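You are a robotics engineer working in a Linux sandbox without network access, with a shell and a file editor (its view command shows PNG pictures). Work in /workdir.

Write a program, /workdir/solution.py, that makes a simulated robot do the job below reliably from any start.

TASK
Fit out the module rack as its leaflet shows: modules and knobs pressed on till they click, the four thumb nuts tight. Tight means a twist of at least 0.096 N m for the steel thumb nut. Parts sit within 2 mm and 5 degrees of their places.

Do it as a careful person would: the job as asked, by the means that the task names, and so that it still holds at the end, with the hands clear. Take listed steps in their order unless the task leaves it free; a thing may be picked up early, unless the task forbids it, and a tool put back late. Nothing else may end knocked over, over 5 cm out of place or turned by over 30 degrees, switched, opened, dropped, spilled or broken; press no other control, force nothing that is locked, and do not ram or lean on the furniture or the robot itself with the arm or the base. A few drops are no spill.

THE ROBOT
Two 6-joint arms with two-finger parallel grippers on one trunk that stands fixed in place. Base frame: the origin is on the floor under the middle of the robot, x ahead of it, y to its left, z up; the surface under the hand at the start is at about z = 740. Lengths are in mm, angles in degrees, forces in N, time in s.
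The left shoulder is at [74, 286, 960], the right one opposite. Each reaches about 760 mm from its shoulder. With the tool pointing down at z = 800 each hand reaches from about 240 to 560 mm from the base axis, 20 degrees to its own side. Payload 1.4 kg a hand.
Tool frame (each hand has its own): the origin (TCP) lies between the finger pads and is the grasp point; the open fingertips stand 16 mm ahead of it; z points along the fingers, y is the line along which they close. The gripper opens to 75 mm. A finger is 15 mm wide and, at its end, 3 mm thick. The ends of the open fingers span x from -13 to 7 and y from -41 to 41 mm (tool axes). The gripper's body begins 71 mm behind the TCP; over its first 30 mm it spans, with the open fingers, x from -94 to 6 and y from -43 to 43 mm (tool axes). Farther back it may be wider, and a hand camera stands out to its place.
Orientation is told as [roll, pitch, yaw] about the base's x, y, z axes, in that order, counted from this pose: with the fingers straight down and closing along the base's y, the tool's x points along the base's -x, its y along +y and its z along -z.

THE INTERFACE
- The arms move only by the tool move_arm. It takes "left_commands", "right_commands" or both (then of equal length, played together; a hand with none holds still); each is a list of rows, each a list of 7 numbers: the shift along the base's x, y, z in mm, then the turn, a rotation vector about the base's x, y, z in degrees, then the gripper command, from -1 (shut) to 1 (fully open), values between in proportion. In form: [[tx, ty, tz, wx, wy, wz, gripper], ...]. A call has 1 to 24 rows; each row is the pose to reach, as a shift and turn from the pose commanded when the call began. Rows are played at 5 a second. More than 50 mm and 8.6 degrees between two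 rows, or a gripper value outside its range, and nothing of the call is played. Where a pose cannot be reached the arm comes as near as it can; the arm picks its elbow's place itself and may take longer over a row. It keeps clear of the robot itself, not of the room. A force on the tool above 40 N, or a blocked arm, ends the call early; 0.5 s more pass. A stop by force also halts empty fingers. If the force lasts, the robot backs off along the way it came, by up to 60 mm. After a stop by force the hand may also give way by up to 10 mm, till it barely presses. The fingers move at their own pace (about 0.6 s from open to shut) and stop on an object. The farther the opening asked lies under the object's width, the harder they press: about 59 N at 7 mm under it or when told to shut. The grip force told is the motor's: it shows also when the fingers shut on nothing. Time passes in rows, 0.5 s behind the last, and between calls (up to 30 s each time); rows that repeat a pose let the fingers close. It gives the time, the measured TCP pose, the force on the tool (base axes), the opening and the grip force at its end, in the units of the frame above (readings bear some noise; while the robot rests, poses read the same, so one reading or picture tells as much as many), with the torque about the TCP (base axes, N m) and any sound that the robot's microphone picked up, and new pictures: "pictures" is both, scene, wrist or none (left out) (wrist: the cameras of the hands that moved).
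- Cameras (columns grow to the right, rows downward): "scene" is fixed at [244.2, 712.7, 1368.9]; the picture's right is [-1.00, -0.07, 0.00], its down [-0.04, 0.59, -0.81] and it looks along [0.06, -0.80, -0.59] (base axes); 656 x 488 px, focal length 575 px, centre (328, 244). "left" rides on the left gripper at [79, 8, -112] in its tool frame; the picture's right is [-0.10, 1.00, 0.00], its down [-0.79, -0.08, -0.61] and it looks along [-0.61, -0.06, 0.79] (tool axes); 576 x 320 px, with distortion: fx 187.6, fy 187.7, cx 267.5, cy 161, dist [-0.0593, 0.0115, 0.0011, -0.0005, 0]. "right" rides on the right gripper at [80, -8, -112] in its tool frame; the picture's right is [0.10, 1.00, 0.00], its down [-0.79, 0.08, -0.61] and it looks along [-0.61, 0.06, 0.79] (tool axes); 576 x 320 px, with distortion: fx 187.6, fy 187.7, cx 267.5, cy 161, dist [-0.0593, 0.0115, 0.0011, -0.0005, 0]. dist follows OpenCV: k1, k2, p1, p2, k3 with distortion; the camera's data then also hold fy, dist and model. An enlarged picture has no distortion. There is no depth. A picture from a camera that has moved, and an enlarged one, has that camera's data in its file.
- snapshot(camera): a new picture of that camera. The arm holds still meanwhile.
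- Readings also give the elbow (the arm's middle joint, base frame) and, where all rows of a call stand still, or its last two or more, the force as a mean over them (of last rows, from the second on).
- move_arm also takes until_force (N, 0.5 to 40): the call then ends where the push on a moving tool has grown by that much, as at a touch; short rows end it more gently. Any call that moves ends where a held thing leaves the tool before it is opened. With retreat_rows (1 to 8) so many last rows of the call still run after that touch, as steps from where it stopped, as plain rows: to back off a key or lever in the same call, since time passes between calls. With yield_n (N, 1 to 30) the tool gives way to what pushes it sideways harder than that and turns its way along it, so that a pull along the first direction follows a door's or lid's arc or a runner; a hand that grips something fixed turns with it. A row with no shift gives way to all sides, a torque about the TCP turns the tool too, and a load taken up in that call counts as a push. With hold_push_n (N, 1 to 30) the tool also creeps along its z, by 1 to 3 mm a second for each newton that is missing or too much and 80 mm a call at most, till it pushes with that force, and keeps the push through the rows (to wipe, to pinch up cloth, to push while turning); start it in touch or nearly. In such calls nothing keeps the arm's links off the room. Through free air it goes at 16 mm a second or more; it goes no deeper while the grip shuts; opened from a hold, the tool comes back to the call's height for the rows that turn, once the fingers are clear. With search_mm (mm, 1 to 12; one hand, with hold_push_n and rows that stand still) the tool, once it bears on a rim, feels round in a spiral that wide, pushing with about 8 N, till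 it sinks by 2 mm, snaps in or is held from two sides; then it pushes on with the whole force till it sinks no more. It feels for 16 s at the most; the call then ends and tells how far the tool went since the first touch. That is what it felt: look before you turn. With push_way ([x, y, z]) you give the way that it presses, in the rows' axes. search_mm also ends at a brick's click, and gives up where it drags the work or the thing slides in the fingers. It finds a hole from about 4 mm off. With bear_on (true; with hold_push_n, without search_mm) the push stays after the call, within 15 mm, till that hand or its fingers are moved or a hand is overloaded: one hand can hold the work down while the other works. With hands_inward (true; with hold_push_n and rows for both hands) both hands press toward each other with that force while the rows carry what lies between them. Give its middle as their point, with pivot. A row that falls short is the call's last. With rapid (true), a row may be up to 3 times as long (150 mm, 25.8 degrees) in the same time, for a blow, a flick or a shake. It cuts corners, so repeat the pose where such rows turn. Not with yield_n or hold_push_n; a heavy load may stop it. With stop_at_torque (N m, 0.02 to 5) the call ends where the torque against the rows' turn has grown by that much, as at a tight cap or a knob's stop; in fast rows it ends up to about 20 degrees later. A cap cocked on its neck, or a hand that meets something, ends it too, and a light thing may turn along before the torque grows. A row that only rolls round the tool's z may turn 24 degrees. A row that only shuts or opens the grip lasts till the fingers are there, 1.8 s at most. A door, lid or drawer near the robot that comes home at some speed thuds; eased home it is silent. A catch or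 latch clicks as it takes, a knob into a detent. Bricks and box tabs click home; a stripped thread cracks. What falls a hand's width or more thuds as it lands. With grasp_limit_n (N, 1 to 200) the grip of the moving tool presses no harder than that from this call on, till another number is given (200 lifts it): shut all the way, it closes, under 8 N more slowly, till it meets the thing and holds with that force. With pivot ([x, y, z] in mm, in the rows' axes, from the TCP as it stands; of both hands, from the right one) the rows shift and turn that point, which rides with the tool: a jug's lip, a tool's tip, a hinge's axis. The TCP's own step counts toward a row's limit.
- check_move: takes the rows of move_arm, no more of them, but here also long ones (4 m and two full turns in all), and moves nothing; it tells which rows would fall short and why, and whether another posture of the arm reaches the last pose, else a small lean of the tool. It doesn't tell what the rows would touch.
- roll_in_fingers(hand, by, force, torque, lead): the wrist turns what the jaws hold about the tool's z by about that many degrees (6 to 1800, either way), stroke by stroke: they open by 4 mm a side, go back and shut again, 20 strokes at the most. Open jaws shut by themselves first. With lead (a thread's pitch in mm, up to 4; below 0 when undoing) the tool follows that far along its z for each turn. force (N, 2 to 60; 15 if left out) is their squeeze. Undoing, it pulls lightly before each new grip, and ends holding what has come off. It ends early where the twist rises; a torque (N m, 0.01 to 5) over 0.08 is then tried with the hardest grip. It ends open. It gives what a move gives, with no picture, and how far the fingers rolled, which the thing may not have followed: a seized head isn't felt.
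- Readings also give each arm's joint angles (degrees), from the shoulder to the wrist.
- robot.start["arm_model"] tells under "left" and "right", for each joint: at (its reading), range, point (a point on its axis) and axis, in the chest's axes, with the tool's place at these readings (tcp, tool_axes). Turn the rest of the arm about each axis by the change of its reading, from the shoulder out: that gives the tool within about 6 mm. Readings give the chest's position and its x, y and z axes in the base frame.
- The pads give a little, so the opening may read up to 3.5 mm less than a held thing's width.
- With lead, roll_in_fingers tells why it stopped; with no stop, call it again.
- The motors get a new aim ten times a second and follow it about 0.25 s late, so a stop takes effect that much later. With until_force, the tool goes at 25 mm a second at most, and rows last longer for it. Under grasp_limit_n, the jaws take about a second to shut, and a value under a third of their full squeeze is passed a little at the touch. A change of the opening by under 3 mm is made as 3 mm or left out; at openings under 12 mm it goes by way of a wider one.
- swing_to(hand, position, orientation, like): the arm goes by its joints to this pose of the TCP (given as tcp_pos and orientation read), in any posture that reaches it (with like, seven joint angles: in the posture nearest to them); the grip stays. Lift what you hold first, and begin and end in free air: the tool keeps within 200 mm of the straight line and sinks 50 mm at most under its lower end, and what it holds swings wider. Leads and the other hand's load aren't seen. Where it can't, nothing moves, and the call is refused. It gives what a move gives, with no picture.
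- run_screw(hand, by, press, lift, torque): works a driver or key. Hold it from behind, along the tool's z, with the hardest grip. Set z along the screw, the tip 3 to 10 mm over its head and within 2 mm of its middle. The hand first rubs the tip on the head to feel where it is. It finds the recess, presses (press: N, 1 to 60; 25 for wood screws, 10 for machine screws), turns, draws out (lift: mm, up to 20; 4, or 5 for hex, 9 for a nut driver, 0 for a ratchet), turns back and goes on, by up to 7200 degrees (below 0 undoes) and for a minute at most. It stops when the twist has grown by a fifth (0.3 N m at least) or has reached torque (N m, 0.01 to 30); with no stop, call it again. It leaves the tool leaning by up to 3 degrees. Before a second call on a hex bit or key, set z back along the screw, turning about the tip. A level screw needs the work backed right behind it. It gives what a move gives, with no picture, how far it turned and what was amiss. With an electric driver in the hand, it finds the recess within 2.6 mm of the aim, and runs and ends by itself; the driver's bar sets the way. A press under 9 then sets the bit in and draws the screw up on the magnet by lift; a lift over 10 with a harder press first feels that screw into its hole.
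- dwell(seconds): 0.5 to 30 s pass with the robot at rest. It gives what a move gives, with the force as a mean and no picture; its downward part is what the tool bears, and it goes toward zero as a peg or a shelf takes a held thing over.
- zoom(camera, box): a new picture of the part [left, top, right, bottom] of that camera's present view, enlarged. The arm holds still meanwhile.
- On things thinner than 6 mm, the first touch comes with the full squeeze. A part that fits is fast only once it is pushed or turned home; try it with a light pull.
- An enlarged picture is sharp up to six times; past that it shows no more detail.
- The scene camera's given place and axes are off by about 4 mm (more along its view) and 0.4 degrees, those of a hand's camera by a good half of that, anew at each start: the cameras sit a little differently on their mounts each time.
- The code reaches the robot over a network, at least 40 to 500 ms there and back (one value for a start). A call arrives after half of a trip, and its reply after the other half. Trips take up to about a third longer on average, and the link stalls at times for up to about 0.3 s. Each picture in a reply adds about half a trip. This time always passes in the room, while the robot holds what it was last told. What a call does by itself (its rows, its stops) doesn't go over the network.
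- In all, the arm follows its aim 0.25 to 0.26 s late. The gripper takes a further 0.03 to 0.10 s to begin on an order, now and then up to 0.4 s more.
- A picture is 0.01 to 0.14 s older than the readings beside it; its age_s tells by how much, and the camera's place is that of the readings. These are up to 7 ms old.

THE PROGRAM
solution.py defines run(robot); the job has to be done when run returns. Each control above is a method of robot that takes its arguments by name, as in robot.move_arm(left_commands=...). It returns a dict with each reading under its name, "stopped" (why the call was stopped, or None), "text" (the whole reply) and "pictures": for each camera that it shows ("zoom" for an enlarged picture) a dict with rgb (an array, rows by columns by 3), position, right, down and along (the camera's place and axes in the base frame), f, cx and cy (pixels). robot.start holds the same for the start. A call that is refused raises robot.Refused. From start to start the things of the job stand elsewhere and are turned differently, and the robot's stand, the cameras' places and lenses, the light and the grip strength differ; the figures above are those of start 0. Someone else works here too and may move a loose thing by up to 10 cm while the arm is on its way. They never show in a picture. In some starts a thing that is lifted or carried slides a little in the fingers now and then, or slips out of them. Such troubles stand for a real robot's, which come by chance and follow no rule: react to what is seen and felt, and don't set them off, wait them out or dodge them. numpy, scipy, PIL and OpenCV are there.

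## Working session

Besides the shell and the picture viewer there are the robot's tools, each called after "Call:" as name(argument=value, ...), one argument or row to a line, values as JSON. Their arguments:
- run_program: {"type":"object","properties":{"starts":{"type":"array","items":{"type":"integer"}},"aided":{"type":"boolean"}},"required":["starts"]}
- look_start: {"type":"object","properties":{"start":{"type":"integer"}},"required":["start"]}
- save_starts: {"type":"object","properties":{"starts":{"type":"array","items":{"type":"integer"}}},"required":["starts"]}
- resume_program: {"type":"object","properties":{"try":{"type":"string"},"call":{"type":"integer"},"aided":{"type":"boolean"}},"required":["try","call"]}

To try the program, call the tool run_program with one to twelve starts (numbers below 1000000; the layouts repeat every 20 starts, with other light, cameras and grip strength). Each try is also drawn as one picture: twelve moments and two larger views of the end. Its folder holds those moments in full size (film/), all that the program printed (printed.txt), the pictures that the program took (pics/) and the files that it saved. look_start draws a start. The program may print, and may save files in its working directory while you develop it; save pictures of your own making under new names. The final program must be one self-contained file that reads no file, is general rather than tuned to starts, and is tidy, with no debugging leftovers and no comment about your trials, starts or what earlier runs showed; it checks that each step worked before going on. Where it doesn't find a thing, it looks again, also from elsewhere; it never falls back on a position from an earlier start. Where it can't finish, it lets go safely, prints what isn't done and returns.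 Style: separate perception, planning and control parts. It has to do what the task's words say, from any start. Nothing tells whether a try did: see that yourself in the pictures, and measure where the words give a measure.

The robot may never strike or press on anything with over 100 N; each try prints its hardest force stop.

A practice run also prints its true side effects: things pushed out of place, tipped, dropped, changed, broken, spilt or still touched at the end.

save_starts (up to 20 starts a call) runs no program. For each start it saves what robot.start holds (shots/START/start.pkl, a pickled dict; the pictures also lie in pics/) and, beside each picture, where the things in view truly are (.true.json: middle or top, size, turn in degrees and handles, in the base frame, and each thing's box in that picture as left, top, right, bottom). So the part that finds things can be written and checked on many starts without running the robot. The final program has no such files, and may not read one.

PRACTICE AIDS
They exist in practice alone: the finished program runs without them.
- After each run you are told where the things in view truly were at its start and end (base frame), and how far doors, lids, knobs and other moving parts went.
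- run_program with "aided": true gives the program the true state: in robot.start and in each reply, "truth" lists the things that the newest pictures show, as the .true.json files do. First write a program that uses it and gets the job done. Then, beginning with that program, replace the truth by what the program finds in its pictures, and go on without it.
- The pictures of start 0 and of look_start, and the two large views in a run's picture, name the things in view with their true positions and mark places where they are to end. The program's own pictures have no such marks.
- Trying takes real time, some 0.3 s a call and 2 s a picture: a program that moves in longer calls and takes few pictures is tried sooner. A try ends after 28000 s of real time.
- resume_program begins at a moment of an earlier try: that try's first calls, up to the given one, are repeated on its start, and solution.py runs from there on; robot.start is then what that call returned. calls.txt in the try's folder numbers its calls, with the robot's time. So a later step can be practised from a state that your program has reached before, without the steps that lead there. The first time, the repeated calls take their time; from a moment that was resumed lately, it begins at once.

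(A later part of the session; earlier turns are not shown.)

View /workdir/tmp/a.png

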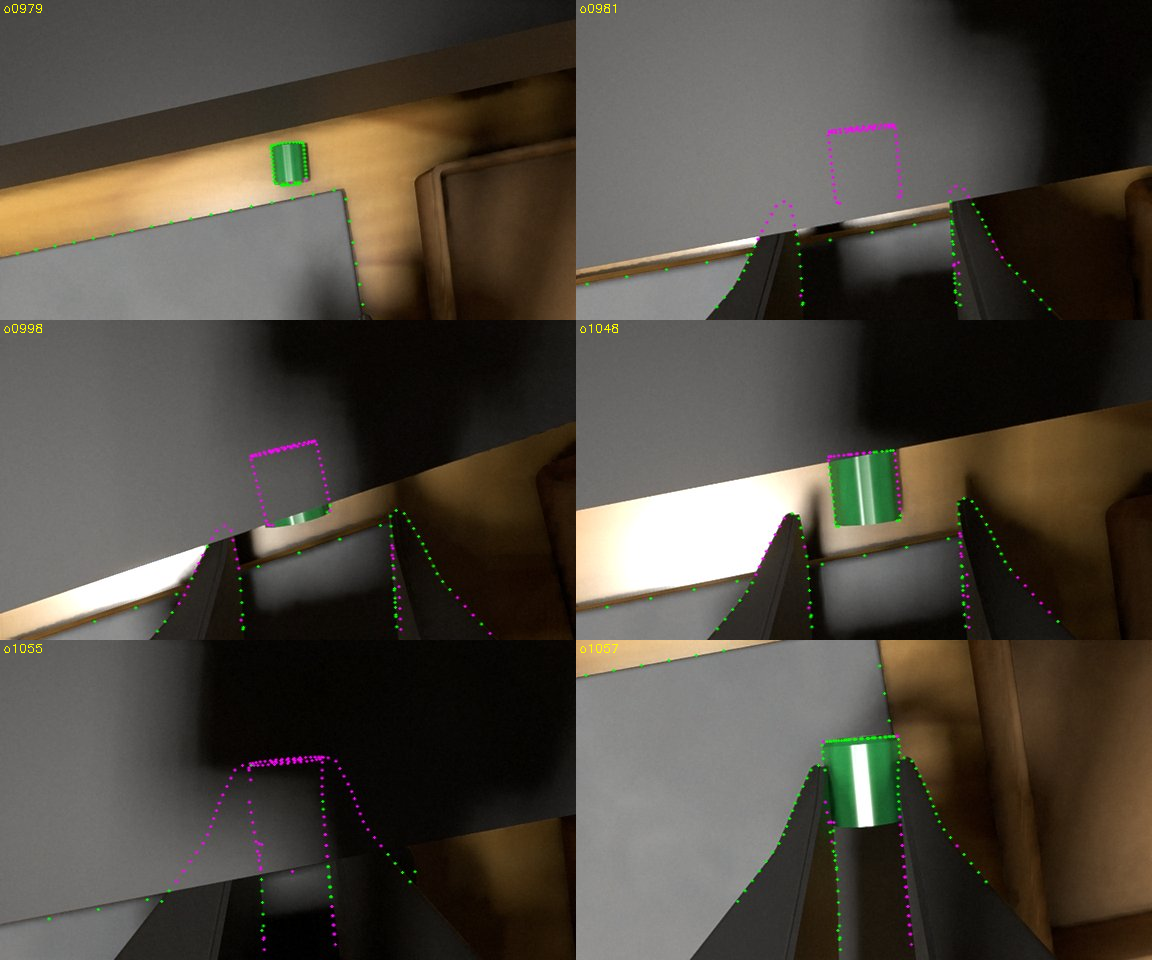

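```bash
cd /workdir; grep -n "STAND\b" src/*.py | grep -v "ArmErrors\|self.STAND"; grep -n "^STAND" -B2 -A6 src/p1_shape.py; cat src/p5_terrain.py | sed -n 1,150p
```

```text
src/p3_world.py:60:    OFFSET, STAND, FLEX, PLAY, SLACK, MOUNT = (slice(k, k + 6) for k in range(0, 36, 6))
src/p4_find.py:196:        hidden = cast(picture.eye, unit(ray + level_shifts(5, 5)), [picture.hand, (STAND, np.eye(4)), *others])[0] < np.linalg.norm(ray) - 25
src/p4_find.py:250:    solids = [(world.board.shape, world.pose(world.board)), picture.hand, (STAND, np.eye(4)), *world.solids([world.board])]
src/p5_terrain.py:26:STAND, BENCH = stand_shape(), bench_shape()
src/p5_terrain.py:132:    solids = [(STAND, np.eye(4)), *world.solids([*but, *held]), *extra]
src/p8_scout.py:83:        picture.hand = STAND, np.eye(4)


# ======================================================================================================
# Planning: free room, ways and viewpoints
# ======================================================================================================

STAND_FRONT, STAND_TOP = 160.0, 858.0


def stand_shape():
    """The robot's platform and the feet of its arms, in the base frame."""
    shape = Shape().box((0, STAND_FRONT), (-436, 436), (TABLE_Z, STAND_TOP), "dark")
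    for hand in HANDS:
        shape.cylinder(*arm_base(hand)[:2], 62, (TABLE_Z, 1020), "dark")
    return shape.done()


def bench_shape():
    """Room left to the other things on the bench, in the frame of the site: leaflets, shirts, walls and boxes."""
    shape = Shape().block((150, 450, -700, 300, -10), (310, 450, -700, 300, 270), "any")
    shape.box((-245, 160), (-700, -355), (-10, 32), "any").box((-240, -100), (357, 700), (-10, 42), "any")
    shape.box((-600, 450), (-850, -650), (-10, 900), "any").box((350, 600), (-700, 800), (-10, 900), "any")
    return shape.box((-100, 70), (372, 700), (-10, 57), "any").box((70, 450), (355, 700), (-10, 68), "any").done(200)


STAND, BENCH = stand_shape(), bench_shape()
FINGER_POINTS = np.vstack([finger_blocks(Shape(), 0, [1], slice(3, 6)).done().surface(4.0),
                           finger_blocks(Shape(), 0, [1], slice(0, 4)).done().surface(7.0)])
BODY_POINTS = np.vstack([Shape().box((-98, 10), (-47, 47), (-95, -67), "dark").done().surface(12.0),
                         Shape().cylinder(-44, 0, 34, (-200, -100), "dark").done().surface(25.0),
                         Shape().box((-10, 70), (-10, 14), (-130, -112), "dark").done().surface(12.0)])
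CAMERA_POINTS = Shape().box((-14, 14), (-14, 14), (-25, 3), "dark").done().surface(9.0)


def raised(T, height):
    """A tool's pose so much higher. Near the stand, of which the robot keeps its hands clear, the way up slants off it."""
    return shifted(T, height * (EZ + np.clip((STAND_FRONT + 40 - T[0, 3]) / 40, 0, 0.7) * EX))


def hand_points(mount, opening):
    """Points on the outside of a hand, in its tool frame; the body and the camera are given some reserve."""
    finger = FINGER_POINTS + opening / 2 * EY
    return np.vstack([finger, finger * [1, -1, 1], BODY_POINTS, carry(mount, CAMERA_POINTS)])


class Terrain:
    """A map of heights. What lies above it can be reached from straight overhead."""

    CELL, CORNER, CELLS = 2.0, np.array([0.0, -700.0]), np.array([500, 700])
    MARGINS = (1.0, 2.5, 4.5, 7.0, 10.0)
    reliefs = {}            # for each shape: the pose at which it was last mapped, the cells, and its heights there

    def __init__(self, solids, unknown_base=BOARD_Z):
        self.unknown_base = unknown_base        # up to this height the ground may bear something unknown
        self.height = np.full(self.CELLS, TABLE_Z, np.float32)
        for shape, T in solids:
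            cells, heights = self.relief(shape, T)
            self.height[cells] = np.maximum(self.height[cells], heights)
        self.grown = []
        for margin in self.MARGINS:
            offsets = np.arange(-5, 6) * self.CELL
            disc = np.hypot(offsets, offsets[:, None]) <= margin + self.CELL / 2
            self.grown.append(cv2.dilate(self.height, disc.astype(np.uint8)))

    def relief(self, shape, T):
        outline, known = carry(T, shape.skin), self.reliefs.get(shape)
        if known is None or np.abs(carry(known[0], shape.skin) - outline).max() > 0.2 + shape.radius / 250:
            low, high = self.cells(outline.min(0) - self.CELL), self.cells(outline.max(0) + self.CELL)
            cells, sky = np.s_[low[0]:high[0] + 1, low[1]:high[1] + 1], carry(T, shape.middle) + 1e6 * EZ
            ground = self.CORNER + (np.mgrid[cells].reshape(2, -1).T + 0.5) * self.CELL
            rays = unit(np.c_[ground, np.full(len(ground), BOARD_Z)] - sky)
            heights = [sky[2] + some[:, 2] * shape.hits(carry(inverse(T), sky), some @ T[:3, :3])[0]
                       for some in np.array_split(rays, 1 + len(rays) // 5000)]
            known = self.reliefs[shape] = T, cells, np.concatenate(heights).reshape(self.height[cells].shape)
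        return known[1:]

    def cells(self, points):
        index = np.clip(((points[..., :2] - self.CORNER) / self.CELL).astype(int), 0, self.CELLS - 1)
        return index[..., 0], index[..., 1]

    def at(self, points):
        return self.height[self.cells(points)]

    def room(self, poses, points):
        """For each pose of a body given by points: the widest margin that it keeps sideways, 0 if it collides."""
        room = np.zeros(len(poses))
        for first in range(0, len(poses), 400):
            placed = carry_all(poses[first:first + 400], points)
            (i, j), z = self.cells(placed), placed[..., 2]
            body, point = np.nonzero(self.grown[-1][i, j] >= z)
            i, j, z, kept = i[body, point], j[body, point], z[body, point], room[first:first + 400]
            kept[:] = self.MARGINS[-1]
            for narrower, grown in reversed(list(zip((0, *self.MARGINS), self.grown))):
                kept[body[grown[i, j] >= z]] = narrower
        return room

    def overlap(self, poses, points):
        """A cost for each pose of a body that grows with how much of it comes near anything, or runs into it."""
        placed = carry_all(poses, points)
        cells, z = self.cells(placed), placed[..., 2]
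        return sum(weight * np.sqrt((grown[cells] >= z).mean(1)) for weight, grown in zip((100, 20, 8, 3), self.grown))

    def lift_needed(self, poses, points):
        """How far each pose lies too low for travel, which passes over any loose thing, known or not."""
        placed = carry_all(poses, points)
        ground = self.grown[-1][self.cells(placed)]
        return (np.maximum(ground, np.clip(ground, BOARD_Z, self.unknown_base) + 70) + 15 - placed[..., 2]).max(1)

    def hides(self, eyes, targets, partly=False):
        """Whether something stands between each eye and its target, or so near the line that it hides a part of it."""
        rays, height = eyes - targets, self.grown[3] if partly else self.height
        ways = [targets + np.minimum(rise / np.maximum(rays[:, 2:], 1.0), 1) * rays for rise in (14, 24, 36, 48, 58, 68, 85, 97)]
        return np.any([height[self.cells(points)] >= points[:, 2] for points in ways], axis=0)

    def sight(self, eyes, targets):
        """How well each target is seen from its eye, from 0 to 1: near, steep and unhidden is best."""
        rays = eyes - targets
        range_, slant = np.linalg.norm(rays, axis=1), rays[:, 0] / np.maximum(rays[:, 2], 1.0)
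        clear = (targets[:, 0] + (STAND_TOP - targets[:, 2]) * slant > STAND_FRONT + 20) & ~self.hides(eyes, targets)
        clear = clear * np.where(self.hides(eyes, targets, partly=True), 0.25, 1.0)
        return clear * np.clip(rays[:, 2] / range_ / 0.6, 0, 1) ** 2 / (1 + (range_ / 330) ** 4)

    def shown(self, picture, targets):
        """How well a picture shows each target."""
        pixels, depth = picture.project(targets)
        beside_hand = cast(picture.eye, unit(targets - picture.eye), [picture.hand])[1] < 0
        return self.sight(picture.eye, targets) * (picture.holds(pixels, 10) & (depth > 0) & beside_hand)


def terrain_of(world, but=(), extra=()):
    held = [thing for thing in world.things if thing.parent in HANDS]
    solids = [(STAND, np.eye(4)), *world.solids([*but, *held]), *extra]
    astray = any(module.fallen and not module.sure for module in world.modules.values())
    return Terrain(solids + ([(BENCH, world.site)] if world.rack.found else []), BOARD_Z + 65 * astray)


HIGH_POSTURE = np.array([0, 0, 76]) * DEG
PARKED = np.array([42, -25, 15, 84, 0, 0]) * DEG


def joint_steps(hand, waypoints, pace=1.0):
    """Cuts a way through joint space into steps that each fit in one row."""
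    path = []
    for a, b in zip(waypoints, waypoints[1:]):
        twists = np.array([jacobian(hand, a + share * (b - a)) @ (b - a) for share in (0, 0.5, 1)])
        count = max(np.linalg.norm(twists[:, :3], axis=1).max() / 32,
                    np.linalg.norm(twists[:, 3:], axis=1).max() / (6 * DEG))
        path += list(np.linspace(a, b, int(np.ceil(count / pace)) + 1)[1:])
    return path
```

```bash
cd /workdir; sed -n 1,300p src/p6_plan.py
```

```text
# ======================================================================================================
# Planning: grasps and transfers
# ======================================================================================================

# Where a part belongs: on which thing, its pose there, and how far above that pose the two first meet.
Seat = namedtuple("Seat", "base local entry")
# A way to pinch a thing, in its frame: the line of closing is y of axes; the fingertips stay short of the faces.
Pinch = namedtuple("Pinch", "centre axes width cost faces")
# held is the thing's pose in the tool frame; centre is the point of the thing that lies between the pads.
Grasp = namedtuple("Grasp", "cost hand tool held centre width opening")
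Rest = namedtuple("Rest", "turn settled cost")
# A grasp, and the pose to which it brings the thing: its seat if final, else a place on the board.
Move = namedtuple("Move", "cost grasp target final")

STEEPEST = np.cos(56 * DEG)         # the fingers never point farther from straight down
ROOM_COST = np.array([np.inf, 6.0, 3.0, 1.2, 0.3, 0.0])         # for no room, and for each margin of the terrain
ROUGH = 11                                                      # a rough check takes one in so many points
RELEASE = {True: 9.0, False: 18.0}                              # how far the fingers open at a seat, and elsewhere
HOVER = 26.0                                                    # from so high over a grasp the last look is taken
HANDY_X = 350.0                                                 # so far ahead the hands can lean in most ways
STROKE_OPENING = 2 * RADIUS["nut"] + 12
RACK_SHIFT = 38.0                                               # so far the rack may be drawn toward the robot
AWKWARD = 7.0                                                   # the cost of a pinch from which on that pays


def seat_of(world, thing, colour):
    if thing.kind == "module":
        return Seat(world.rack, pose((0, SLOT_Y[colour], SEAT_Z)), 52.0)
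    if thing.kind == "nut":
        return Seat(world.rack, pose((HOLE_X, SLOT_Y[colour], SEAT_Z + PANEL_Z)), STUD_TOP - SEAT_Z - PANEL_Z)
    return Seat(world.modules[colour], pose((SHAFT_X[thing.kind], 0, KNOB_Z)), SHAFT_TOP - KNOB_Z)


def pinches(thing):
    if thing.kind == "module":
        handle = np.array([HANDLE_X, 0, PANEL_Z + 10])
        return [*(Pinch(handle, rots(2, k * np.pi / 2), (25.8, 7.8)[k % 2], 2.0 * (k % 2), [(-EZ, 8.7)]) for k in range(4)),
                *(Pinch(np.array([29, y, PANEL_Z / 2]), rots(0, k * np.pi / 2), PANEL_Z, 2 + abs(y) / 8, [])
                  for k in (-1, 1) for y in (-17, -8, 8, 17))]
    radius, height = RADIUS[thing.kind], HEIGHT[thing.kind]
    middle, off = (8.2, 2.5) if thing.kind == "nut" else (height / 2, 4.2)
    return [*(Pinch(z * EZ, np.eye(3), 2 * radius, cost, [(-EZ, z), (EZ, height - z), (EX, radius), (-EX, radius)])
              for z, cost in ((middle, 0.0), (middle - off, 2.0), (middle + off, 2.0))),
            *(Pinch(height / 2 * EZ, rots(0, k * np.pi / 2), height, 3.0, []) for k in (-1, 1))]


def spares(thing):
    """By how much the fingers may open beyond a pinch; over a module they stay narrower than its panel."""
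    return (16, 9) if thing.round else (13, 9)


def rests(thing):
    """The ways to set a thing down: its turn as the fingers open, the turn to which it settles, and the cost."""
    if thing.kind == "module":
        return [Rest(R, R, 0.0) for R in rots(0, np.array([0, 1, -1]) * LYING_MODULE)]
    leaning = [(0, 0), (180, 180)] + [(k * a, k * b) for k in (-1, 1) for a, b in ((20, 0), (90, 90), (104, 90))]
    return [Rest(rots(1, a * DEG), rots(1, b * DEG), 1.0 * (a != b)) for a, b in leaning]


def pinched_turns(thing, T, pinch, step):
    """How a thing may be turned once the pads have squared it up, and by how much they turn it."""
    if not thing.round:
        return T[None, :3, :3], np.zeros(1)
    across = unit(np.cross(EZ, T[:3, 2]) + 1e-3 * np.cross(T[:3, 2], EX))
    level = np.c_[np.cross(across, T[:3, 2]), across, T[:3, 2]]
    spins = np.arange(0, 360, step) if pinch.faces else [0]
    spin, askew = (a.ravel() * DEG for a in np.meshgrid(spins, np.arange(-15, 16, step)))
    return level @ rots(2, spin) @ rots(0, askew), np.abs(askew)


def grasp_choices(thing, T, pinch, spare, floor, step=15):
    """Tool poses that pinch a thing which rests at T, its poses in the tool, the costs, and a number for each way to hold it."""
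    turns, askew = pinched_turns(thing, T, pinch, step)
    grips = pinch.axes @ tool_axes(0.0, np.arange(0, 360, step / 2) * DEG)
    axes = turns[:, None] @ grips
    i, j = np.nonzero((axes[..., 2, 2] < -STEEPEST) & (np.abs(axes[..., 2, 1]) < 0.62) & (askew[:, None] * 11 < spare - 5))
    axes, grips, centre = axes[i, j], grips[j], carry(T, pinch.centre)
    overshoot = np.full(len(axes), 11.0)           # how far the fingertips reach past the centre
    for normal, distance in [(-axes[:, 2], centre[2] - floor + 0.5), *((n @ grips, d) for n, d in pinch.faces)]:
        free = distance - 1.2 - np.abs(normal[:, :2]) @ [FINGERTIP_HALF, pinch.width / 2 + 2.5]
        overshoot = np.where(normal[:, 2] > STEEPEST, np.minimum(overshoot, free / np.maximum(normal[:, 2], 0.1)), overshoot)
    pads = np.c_[np.full(len(axes), GRIP_POINT[0]), 0 * overshoot, FINGERTIP_Z - overshoot]
    tools = poses_of(centre - np.einsum("nij,nj->ni", axes, pads), axes)
    held = poses_of(pads - pinch.centre @ grips, grips.transpose(0, 2, 1))
    costs = pinch.cost + (askew[i] / (12 * DEG)) ** 2 + 16 * axes[:, 2, 1] ** 2 + 0.6 * np.maximum(4 - overshoot, 0) ** 1.5
    return tools, held, np.where(overshoot > 0, costs, np.inf), j


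def landed(tools, spare):
    """How high tools stand till their fingers close by so much, if the lower fingertip has come down on the floor."""
    return shifted(tools, (np.abs(tools[..., 2, 1]) * spare / 2)[..., None] * EZ)


def effort(world, hand, tools, lift):
    """What it costs an arm to come down on each of some tool poses: a stretched arm is a shaky one."""
    q, above = (world.errors[hand].rough_joints(shifted(tools, height * EZ)) for height in (0, lift))
    room, ease = (np.minimum(joint_room(q, low), joint_room(above, low)) / DEG for low in (JOINT_LOW, EASY_LOW))
    cost = (np.maximum(12 - ease, 0) / 6) ** 2 + (np.maximum(-q[..., 2] / DEG - 10, 0) / 25) ** 2
    return np.where(room > 2, cost, np.inf)


def leaning(tools, scale):
    """What it costs to tilt the hand away from the tilt at which its camera sees best."""
    return ((np.arcsin(-tools[..., 2, 0]) / DEG - 8) / scale) ** 2


def repeating(tools, thing):
    """What it costs to try a thing again with the hand much as it was when that failed."""
    return sum(5 * np.exp(-(((tools - tool) / [1, 1, 1, 40]) ** 2).sum((1, 2))) for tool in thing.misses)


def unseen(world, terrain, hand, tools, thing):
    """What it costs if the hand's camera does not see a thing as the hand comes down on it."""
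    return 4.0 * terrain.hides(carry_all(tools, world.mount(hand)[None, :3, 3])[:, 0] + HOVER * EZ, world.middle(thing))


def crowded(costs, world, terrain, hand, tools, opening, stride=1):
    """Adds to the costs of some tool poses what it costs the hand to come near other things or the robot's stand."""
    mount, possible = world.mount(hand), np.isfinite(costs)
    room = terrain.room(tools[possible], hand_points(mount, opening)[::stride])
    bulk = carry_all(tools[possible], np.vstack([BODY_POINTS[::9], carry(mount, CAMERA_POINTS[::3])])[::min(stride, 4)])
    from_stand = np.maximum(bulk[..., 0] - STAND_FRONT, bulk[..., 2] - STAND_TOP).min(1)
    costs = costs.copy()
    costs[possible] += ROOM_COST[np.searchsorted((0, *Terrain.MARGINS), room)] + (np.maximum(32 - from_stand, 0) / 10) ** 2
    return costs


def upright(T):
    return T[2, 2] > np.cos(8 * DEG)


def leaders(costs, groups, count):
    """The numbers of the few cheapest entries of each group."""
    order = np.lexsort((costs, groups))
    rank = np.arange(len(order)) - np.searchsorted(groups[order], groups[order])
    return order[(rank < count) & np.isfinite(costs[order])]


class Planner:
    """Plans how one part gets to its seat, by way of places on the board where one grasp will not do."""

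    MOVE_COST = 5.0

    def __init__(self, world, thing, seat, hand, but=(), keep_clear=()):
        self.world, self.thing, self.seat, self.hand = world, thing, seat, hand
        self.terrain, self.rests = terrain_of(world, [thing, *but]), rests(thing)
        self.ground = terrain_of(world, [thing, *but], keep_clear) if keep_clear else self.terrain
        self.alone, self.grasps, self.free_places, self.onward = (
            functools.lru_cache(None)(method) for method in (self.alone, self.grasps, self.free_places, self.onward))

    def alone(self, *up):
        """A pose in free air in which the given direction of the thing points up, and the terrain of the thing alone."""
        T = pose((400, 0, 1000), turn_onto(np.array(up), EZ))
        return T, Terrain([(self.thing.shape, T)])

    def suited(self, grasps, turn):
        """Those grasps in which the thing can be taken up or set down when it is turned so; all, if no turn is given."""
        if turn is None:
            return grasps
        ups = [grasp.held[:3, :3] @ turn[2] for grasp in grasps]
        grasps = [grasp for grasp, up in zip(grasps, ups) if up[2] < -STEEPEST and abs(up[1]) < 0.1]
        if self.thing.round:
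            return grasps
        (T, own), mount = self.alone(*turn[2].round(3)), self.world.mounts[self.hand]
        return [grasp for grasp in grasps if own.room(T @ inverse(grasp.held)[None], hand_points(mount, grasp.opening))]

    def grasps(self, hand):
        """For each way to hold the thing, the hand's best grasp on it where it lies."""
        found = self.search_grasps(hand, 15)
        if self.thing.round and (not found or found[0].cost > 6):
            found = self.search_grasps(hand, 7.5)
        return found if self.thing.round else self.suited(found, self.world.pose(self.thing)[:3, :3])

    def search_grasps(self, hand, step):
        world, thing, found = self.world, self.thing, []
        floors = np.unique(world.floor(world.middle(thing) + level_shifts(20, 20)))
        for pinch, spare, floor in itertools.product(pinches(thing), spares(thing), floors):
            tools, held, costs, ways = grasp_choices(thing, world.pose(thing), pinch, spare, floor, step)
            costs += effort(world, hand, tools, HOVER) + leaning(tools, 35) + repeating(tools, thing)
            costs += unseen(world, self.terrain, hand, tools, thing) + 1.5 * (spare < 10) + 0.7 * (hand != self.hand)
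            opening = pinch.width + spare
            best, stood = leaders(costs, ways, 8 if found and found[0].cost < 1.5 else len(costs)), landed(tools, spare)
            best = best[leaders(crowded(costs[best], world, self.terrain, hand, stood[best], opening, ROUGH), ways[best], 90 / step)]
            costs = crowded(costs[best], world, self.terrain, hand, stood[best], opening)
            found += [Grasp(costs[k], hand, tools[best[k]], held[best[k]], pinch.centre, pinch.width, opening)
                      for k in leaders(costs, ways[best], 1)]
            found.sort(key=lambda grasp: grasp.cost)
        return found

    def plain_grasps(self, hand, turn):
        """Some grasps on the thing wherever it rests on the board, turned so."""
        T, spare, found = resting(self.thing.shape, turn, np.zeros(3), 0.0), spares(self.thing)[0], []
        for pinch in pinches(self.thing)[:1 if self.thing.round else None]:
            tools, _, costs, _ = grasp_choices(self.thing, T, pinch, spare, 0.0)
            found += [Grasp(cost, hand, tool, inverse(tool) @ T, pinch.centre, pinch.width, pinch.width + spare)
                      for cost, tool in zip(costs, tools) if cost < pinch.cost + 1.0]
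        return self.suited([found[k] for k in self.world.rng.permutation(len(found))[:90]], turn)

    def free_places(self, k):
        """The places at which the thing may be set down in its k-th way, and their costs."""
        targets, costs = self.draw_places(self.rests[k].turn)
        return targets, costs + self.rests[k].cost

    def draw_places(self, turn):
        """Random poses on the board in which the thing, turned so, has room; and their costs."""
        world, shape, terrain, uniform = self.world, self.thing.shape, self.ground, self.world.rng.uniform
        T = resting(shape, turn, np.zeros(3), 0.0)
        outline = np.unique(np.round(carry(T, shape.skin)[:, :2] / 5), axis=0) * 5
        footprint = np.c_[outline, np.full(len(outline), 2.0)]
        spots = carry(world.pose(world.board), uniform(-1, 1, (1000 if self.thing.round else 12000, 3)) * [*BOARD_HALF, 0])
        frames = poses_of(spots, rots(2, uniform(0, 2 * np.pi, len(spots))))
        support = footprint * [[2.2, 2.2, 1], [0.6, 0.8, 1]][not self.thing.round]
        frames = frames[(world.floor(carry_all(frames, support[::ROUGH // 2])) == BOARD_Z).all(1)]
        frames = frames[terrain.room(frames, footprint[::ROUGH]) >= 7]
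        frames = frames[terrain.room(frames, footprint) >= 7][:250]
        tight = sum(terrain.room(frames, footprint + spare * unit(footprint * [1, 1, 0])) < 10 for spare in (0, 10, 22))
        far = np.linalg.norm(frames[:, :2, 3] - world.pose(world.rack)[:2, 3], axis=1)
        return frames @ T, 0.8 * tight + far / 300

    def goals(self, stops):
        """Where the next move may lead with so many stops to make: turn, poses, and the cost from there on."""
        if stops == 0:
            spins = np.arange(0, 360, 15) * DEG if self.thing.round else np.zeros(1)
            yield np.eye(3), self.world.pose(self.seat.base) @ self.seat.local @ poses_of(0.0, rots(2, spins)), 0 * spins
        for k, rest in enumerate(self.rests) if stops else ():
            if upright(rest.settled) == (stops == 1) and rest.settled[2, 2] > -0.5:
                targets, costs = self.free_places(k)
                yield rest.turn, targets, costs + self.MOVE_COST + self.onward(k, stops - 1)

    def onward(self, k, stops):
        """The cost of the way to the seat, with so many more stops, from each free place of the k-th kind."""
        rest, targets = self.rests[k], self.free_places(k)[0]
        starts = targets @ inverse(resting(self.thing.shape, rest.turn, np.zeros(3), 0.0))
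        starts = starts @ resting(self.thing.shape, rest.settled, np.zeros(3), 0.0)
        best, stride = np.full(len(starts), np.inf), ROUGH if self.thing.round else 1
        for hand in HANDS:
            plain = self.plain_grasps(hand, rest.settled)
            for turn, targets, costs in self.goals(stops):
                grasps = self.suited(plain, turn)
                if grasps and len(targets) and len(starts):
                    ahead = self.holding(grasps, targets, costs[:, None], stops == 0, ROUGH if stops else stride).min(0)
                    ahead += [grasp.cost for grasp in grasps]
                    best = np.minimum(best, self.holding(grasps, starts, ahead, False, stride).min(1))
        return best

    def holding(self, grasps, targets, costs, final, stride=1):
        """Adds to some costs what it takes to hold the thing at each target (rows) in each grasp (columns)."""
        world, hand = self.world, grasps[0].hand
        tools = targets[:, None] @ np.linalg.inv([grasp.held for grasp in grasps])
        costs = costs + leaning(tools, 15 if final else 35) + effort(world, hand, tools, self.seat.entry + 14 if final else HOVER)
        if final and self.thing.kind == "nut":
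            turned = targets[:, None] @ pose(R=rots(2, -75 * DEG)) @ np.linalg.inv(targets[:, None]) @ tools
            costs += np.minimum(effort(world, hand, turned, 0), 4)
        widths = np.array([grasp.width for grasp in grasps])
        for width in np.unique(widths):
            same = widths == width
            costs[:, same] = crowded(costs[:, same], world, self.terrain, hand, tools[:, same], width + RELEASE[final], stride)
        return costs

    def best_move(self, choices, goals, final):
        """The cheapest move to any of the goals, with a grasp out of one of the lists."""
        moves, start = [], self.world.pose(self.thing)[:3, 3]
        for turn, targets, costs in goals:
            for grasps in filter(None, (self.suited(grasps, turn)[:40] for grasps in choices)):
                costs_ = (costs + np.linalg.norm(targets[:, :3, 3] - start, axis=1) / 250)[:, None] + [g.cost for g in grasps]
                rough = self.holding(grasps, targets, costs_, final, ROUGH)
                for g, grasp in enumerate(grasps):
                    best = np.argsort(rough[:, g])[:6]
                    exact = self.holding([grasp], targets[best], costs_[best, g:g + 1], final)[:, 0]
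                    moves += [Move(cost, grasp, targets[t], final) for cost, t in zip(exact, best) if np.isfinite(cost)]
        return min(moves, key=lambda move: move.cost, default=None)

    def next_move(self):
        """The first move of the best way to the seat; its cost is that of the whole way."""
        choices, best = [self.grasps(hand) for hand in HANDS], None
        for stops in range(0 if upright(self.world.pose(self.thing)) else 1, 4) if any(choices) else ():
            if best is None or best.cost > (stops + 1.5) * self.MOVE_COST + 3 * stops:
                move = self.best_move(choices, self.goals(stops), stops == 0)
                best = move if move and (best is None or move.cost < best.cost) else best
        return best

    def aside(self, grasps=None):
        """The best move to any free place, with one of the given grasps or of all."""
        goals = ((rest.turn, *self.free_places(k), 4 * (1 - rest.settled[2, 2])) for k, rest in enumerate(self.rests))
        return self.best_move([grasps] if grasps else [self.grasps(hand) for hand in HANDS],
                              ((turn, targets, costs + lying) for turn, targets, costs, lying in goals), False)

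    def as_taken(self, grasp, turn):
        """The best move that lets a held thing go just over a free place, leaning as it did when it was taken up.

        A module is righted as far as the hand can manage.
        """
        up = turn[2] if self.thing.round else max((rest.turn[2] for rest in self.rests), key=lambda up: up @ turn[2])
        righting, goals = rotvec(turn_onto(up, turn[2])), []
        for share in (0,) if self.thing.round else (0, 0.25, 0.5, 0.75, 1):
            targets, costs = self.draw_places(turn @ rot(share * righting))
            costs += np.abs(targets[:, 0, 3] - HANDY_X) / 50 + (1 - share) * np.linalg.norm(righting) / (5 * DEG)
            goals += [(None, shifted(targets, drop * EZ), costs + drop) for drop in ((4, 8, 12) if self.thing.round else (4,))]
```

```bash
cd /workdir && wc -l src/*.py && diff -rq src src_047; cat build.sh; cat src/p5_terrain.py
```

```text
   188 src/p0_geom.py
   207 src/p1_shape.py
   218 src/p2_view.py
   301 src/p3_world.py
   309 src/p4_find.py
   202 src/p5_terrain.py
   456 src/p6_plan.py
   214 src/p7_arm.py
   354 src/p8_scout.py
   583 src/p9_job.py
  3032 total
#!/bin/bash
# build.sh [dev files...] : concatenates the parts (and dev files) into solution.py
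cd /workdir; cat src/p[0-9]*.py "$@" > solution.py; python3 -c "import solution" && wc -l solution.py


# ======================================================================================================
# Planning: free room, ways and viewpoints
# ======================================================================================================

STAND_FRONT, STAND_TOP = 160.0, 858.0


def stand_shape():
    """The robot's platform and the feet of its arms, in the base frame."""
    shape = Shape().box((0, STAND_FRONT), (-436, 436), (TABLE_Z, STAND_TOP), "dark")
    for hand in HANDS:
        shape.cylinder(*arm_base(hand)[:2], 62, (TABLE_Z, 1020), "dark")
    return shape.done()


def bench_shape():
    """Room left to the other things on the bench, in the frame of the site: leaflets, shirts, walls and boxes."""
    shape = Shape().block((150, 450, -700, 300, -10), (310, 450, -700, 300, 270), "any")
    shape.box((-245, 160), (-700, -355), (-10, 32), "any").box((-240, -100), (357, 700), (-10, 42), "any")
    shape.box((-600, 450), (-850, -650), (-10, 900), "any").box((350, 600), (-700, 800), (-10, 900), "any")
    return shape.box((-100, 70), (372, 700), (-10, 57), "any").box((70, 450), (355, 700), (-10, 68), "any").done(200)


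STAND, BENCH = stand_shape(), bench_shape()
FINGER_POINTS = np.vstack([finger_blocks(Shape(), 0, [1], slice(3, 6)).done().surface(4.0),
                           finger_blocks(Shape(), 0, [1], slice(0, 4)).done().surface(7.0)])
BODY_POINTS = np.vstack([Shape().box((-98, 10), (-47, 47), (-95, -67), "dark").done().surface(12.0),
                         Shape().cylinder(-44, 0, 34, (-200, -100), "dark").done().surface(25.0),
                         Shape().box((-10, 70), (-10, 14), (-130, -112), "dark").done().surface(12.0)])
CAMERA_POINTS = Shape().box((-14, 14), (-14, 14), (-25, 3), "dark").done().surface(9.0)


def raised(T, height):
    """A tool's pose so much higher. Near the stand, of which the robot keeps its hands clear, the way up slants off it."""
    return shifted(T, height * (EZ + np.clip((STAND_FRONT + 40 - T[0, 3]) / 40, 0, 0.7) * EX))


def hand_points(mount, opening):
    """Points on the outside of a hand, in its tool frame; the body and the camera are given some reserve."""
    finger = FINGER_POINTS + opening / 2 * EY
    return np.vstack([finger, finger * [1, -1, 1], BODY_POINTS, carry(mount, CAMERA_POINTS)])


class Terrain:
    """A map of heights. What lies above it can be reached from straight overhead."""

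    CELL, CORNER, CELLS = 2.0, np.array([0.0, -700.0]), np.array([500, 700])
    MARGINS = (1.0, 2.5, 4.5, 7.0, 10.0)
    reliefs = {}            # for each shape: the pose at which it was last mapped, the cells, and its heights there

    def __init__(self, solids, unknown_base=BOARD_Z):
        self.unknown_base = unknown_base        # up to this height the ground may bear something unknown
        self.height = np.full(self.CELLS, TABLE_Z, np.float32)
        for shape, T in solids:
            cells, heights = self.relief(shape, T)
            self.height[cells] = np.maximum(self.height[cells], heights)
        self.grown = []
        for margin in self.MARGINS:
            offsets = np.arange(-5, 6) * self.CELL
            disc = np.hypot(offsets, offsets[:, None]) <= margin + self.CELL / 2
            self.grown.append(cv2.dilate(self.height, disc.astype(np.uint8)))

    def relief(self, shape, T):
        outline, known = carry(T, shape.skin), self.reliefs.get(shape)
        if known is None or np.abs(carry(known[0], shape.skin) - outline).max() > 0.2 + shape.radius / 250:
            low, high = self.cells(outline.min(0) - self.CELL), self.cells(outline.max(0) + self.CELL)
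            cells, sky = np.s_[low[0]:high[0] + 1, low[1]:high[1] + 1], carry(T, shape.middle) + 1e6 * EZ
            ground = self.CORNER + (np.mgrid[cells].reshape(2, -1).T + 0.5) * self.CELL
            rays = unit(np.c_[ground, np.full(len(ground), BOARD_Z)] - sky)
            heights = [sky[2] + some[:, 2] * shape.hits(carry(inverse(T), sky), some @ T[:3, :3])[0]
                       for some in np.array_split(rays, 1 + len(rays) // 5000)]
            known = self.reliefs[shape] = T, cells, np.concatenate(heights).reshape(self.height[cells].shape)
        return known[1:]

    def cells(self, points):
        index = np.clip(((points[..., :2] - self.CORNER) / self.CELL).astype(int), 0, self.CELLS - 1)
        return index[..., 0], index[..., 1]

    def at(self, points):
        return self.height[self.cells(points)]

    def room(self, poses, points):
        """For each pose of a body given by points: the widest margin that it keeps sideways, 0 if it collides."""
        room = np.zeros(len(poses))
        for first in range(0, len(poses), 400):
            placed = carry_all(poses[first:first + 400], points)
            (i, j), z = self.cells(placed), placed[..., 2]
            body, point = np.nonzero(self.grown[-1][i, j] >= z)
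            i, j, z, kept = i[body, point], j[body, point], z[body, point], room[first:first + 400]
            kept[:] = self.MARGINS[-1]
            for narrower, grown in reversed(list(zip((0, *self.MARGINS), self.grown))):
                kept[body[grown[i, j] >= z]] = narrower
        return room

    def overlap(self, poses, points):
        """A cost for each pose of a body that grows with how much of it comes near anything, or runs into it."""
        placed = carry_all(poses, points)
        cells, z = self.cells(placed), placed[..., 2]
        return sum(weight * np.sqrt((grown[cells] >= z).mean(1)) for weight, grown in zip((100, 20, 8, 3), self.grown))

    def lift_needed(self, poses, points):
        """How far each pose lies too low for travel, which passes over any loose thing, known or not."""
        placed = carry_all(poses, points)
        ground = self.grown[-1][self.cells(placed)]
        return (np.maximum(ground, np.clip(ground, BOARD_Z, self.unknown_base) + 70) + 15 - placed[..., 2]).max(1)

    def hides(self, eyes, targets, partly=False):
        """Whether something stands between each eye and its target, or so near the line that it hides a part of it."""
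        rays, height = eyes - targets, self.grown[3] if partly else self.height
        ways = [targets + np.minimum(rise / np.maximum(rays[:, 2:], 1.0), 1) * rays for rise in (14, 24, 36, 48, 58, 68, 85, 97)]
        return np.any([height[self.cells(points)] >= points[:, 2] for points in ways], axis=0)

    def sight(self, eyes, targets):
        """How well each target is seen from its eye, from 0 to 1: near, steep and unhidden is best."""
        rays = eyes - targets
        range_, slant = np.linalg.norm(rays, axis=1), rays[:, 0] / np.maximum(rays[:, 2], 1.0)
        clear = (targets[:, 0] + (STAND_TOP - targets[:, 2]) * slant > STAND_FRONT + 20) & ~self.hides(eyes, targets)
        clear = clear * np.where(self.hides(eyes, targets, partly=True), 0.25, 1.0)
        return clear * np.clip(rays[:, 2] / range_ / 0.6, 0, 1) ** 2 / (1 + (range_ / 330) ** 4)

    def shown(self, picture, targets):
        """How well a picture shows each target."""
        pixels, depth = picture.project(targets)
        beside_hand = cast(picture.eye, unit(targets - picture.eye), [picture.hand])[1] < 0
        return self.sight(picture.eye, targets) * (picture.holds(pixels, 10) & (depth > 0) & beside_hand)


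def terrain_of(world, but=(), extra=()):
    held = [thing for thing in world.things if thing.parent in HANDS]
    solids = [(STAND, np.eye(4)), *world.solids([*but, *held]), *extra]
    astray = any(module.fallen and not module.sure for module in world.modules.values())
    return Terrain(solids + ([(BENCH, world.site)] if world.rack.found else []), BOARD_Z + 65 * astray)


HIGH_POSTURE = np.array([0, 0, 76]) * DEG
PARKED = np.array([42, -25, 15, 84, 0, 0]) * DEG


def joint_steps(hand, waypoints, pace=1.0):
    """Cuts a way through joint space into steps that each fit in one row."""
    path = []
    for a, b in zip(waypoints, waypoints[1:]):
        twists = np.array([jacobian(hand, a + share * (b - a)) @ (b - a) for share in (0, 0.5, 1)])
        count = max(np.linalg.norm(twists[:, :3], axis=1).max() / 32,
                    np.linalg.norm(twists[:, 3:], axis=1).max() / (6 * DEG))
        path += list(np.linspace(a, b, int(np.ceil(count / pace)) + 1)[1:])
    return path


def plan_way(errors, terrain, start, goal, points):
    """Readings that lead from start to goal, raising the hand on the way as far as it has to."""
    ways = []
    for share in (0, 0.15, 0.3, 0.5, 0.75, 1):
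        a, b = start.copy(), goal.copy()
        for q in (a, b):
            q[1:4] += share * (HIGH_POSTURE - q[1:4])
        path = joint_steps(errors.hand, [start, a, b, goal])
        knots = np.array([start, *path])
        samples = np.vstack([knots, (knots[1:] + knots[:-1]) / 2])
        tools = np.array([errors.tool(q, 0.0) for q in samples])
        low, ends = terrain.lift_needed(tools, points), [0, len(path)]
        away = np.linalg.norm(tools[:, None, :2, 3] - tools[ends, :2, 3], axis=2)
        ways.append((np.maximum(low - np.maximum(low[ends] + 2 - 0.4 * away, 0).max(1), 0).sum(), path))
        if ways[-1][0] == 0:
            break
    return min(ways, key=lambda way: way[0])[1]


LOOKING_WIDTH = 24.0                                           # the opening at which the fingers hide least
SURVEY_WINDOW = np.array([[-0.74, -0.84], [0.74, -0.03]])      # what a survey picture covers, in tangents of angles
CLOSE_WINDOW = np.array([[-0.9, -0.7], [0.9, -0.15]])          # where a thing may lie for a close look
WIDE_WINDOW = np.array([[-1.1, -0.78], [1.1, 0.15]])           # where the rack may lie in a whole picture


class Viewpoints:
    """A random choice of poses that a hand can take, with its camera in a box."""

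    def __init__(self, world, terrain, hand, low, high, count):
        uniform, mount = world.rng.uniform, world.mount(hand)
        eyes = uniform(low, high, (count, 3))
        eyes = eyes[np.linalg.norm(np.abs(eyes[:, :2]) - arm_base("left")[:2], axis=1) > 130]
        heading = np.arctan2(*(eyes - arm_base(hand))[:, 1::-1].T)
        axes = tool_axes(heading + uniform(-105, 105, len(eyes)) * DEG, uniform(-35, 35, len(eyes)) * DEG)
        poses = poses_of(eyes - axes @ mount[:3, 3], axes)
        joints = world.errors[hand].rough_joints(poses)
        poses = poses[(joint_room(joints, EASY_LOW) > 3 * DEG) & (joints[:, 0] * SIDE[hand] > -76 * DEG)]
        self.poses = poses[terrain.lift_needed(poses, hand_points(mount, 40)[::7]) < -5]
        self.joints = world.errors[hand].rough_joints(self.poses)
        self.nearness = np.exp(-np.abs(self.joints - world.joints[hand]).max(1) / 8)
        self.hand, self.terrain, self.cameras = hand, terrain, self.poses @ mount
        self.eyes = self.cameras[:, :3, 3]

    def worth(self, targets, window):
        """How well each pose (rows) shows each target (columns) within a window of its picture."""
        local = (targets - self.eyes[:, None]) @ self.cameras[:, :3, :3]
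        flat = local[..., :2] / np.maximum(local[..., 2:], 1.0)
        i, j = np.nonzero(((flat > window[0]) & (flat < window[1])).all(-1))
        worth = np.zeros(flat.shape[:2])
        worth[i, j] = self.terrain.sight(self.eyes[i], targets[j])
        return worth
```

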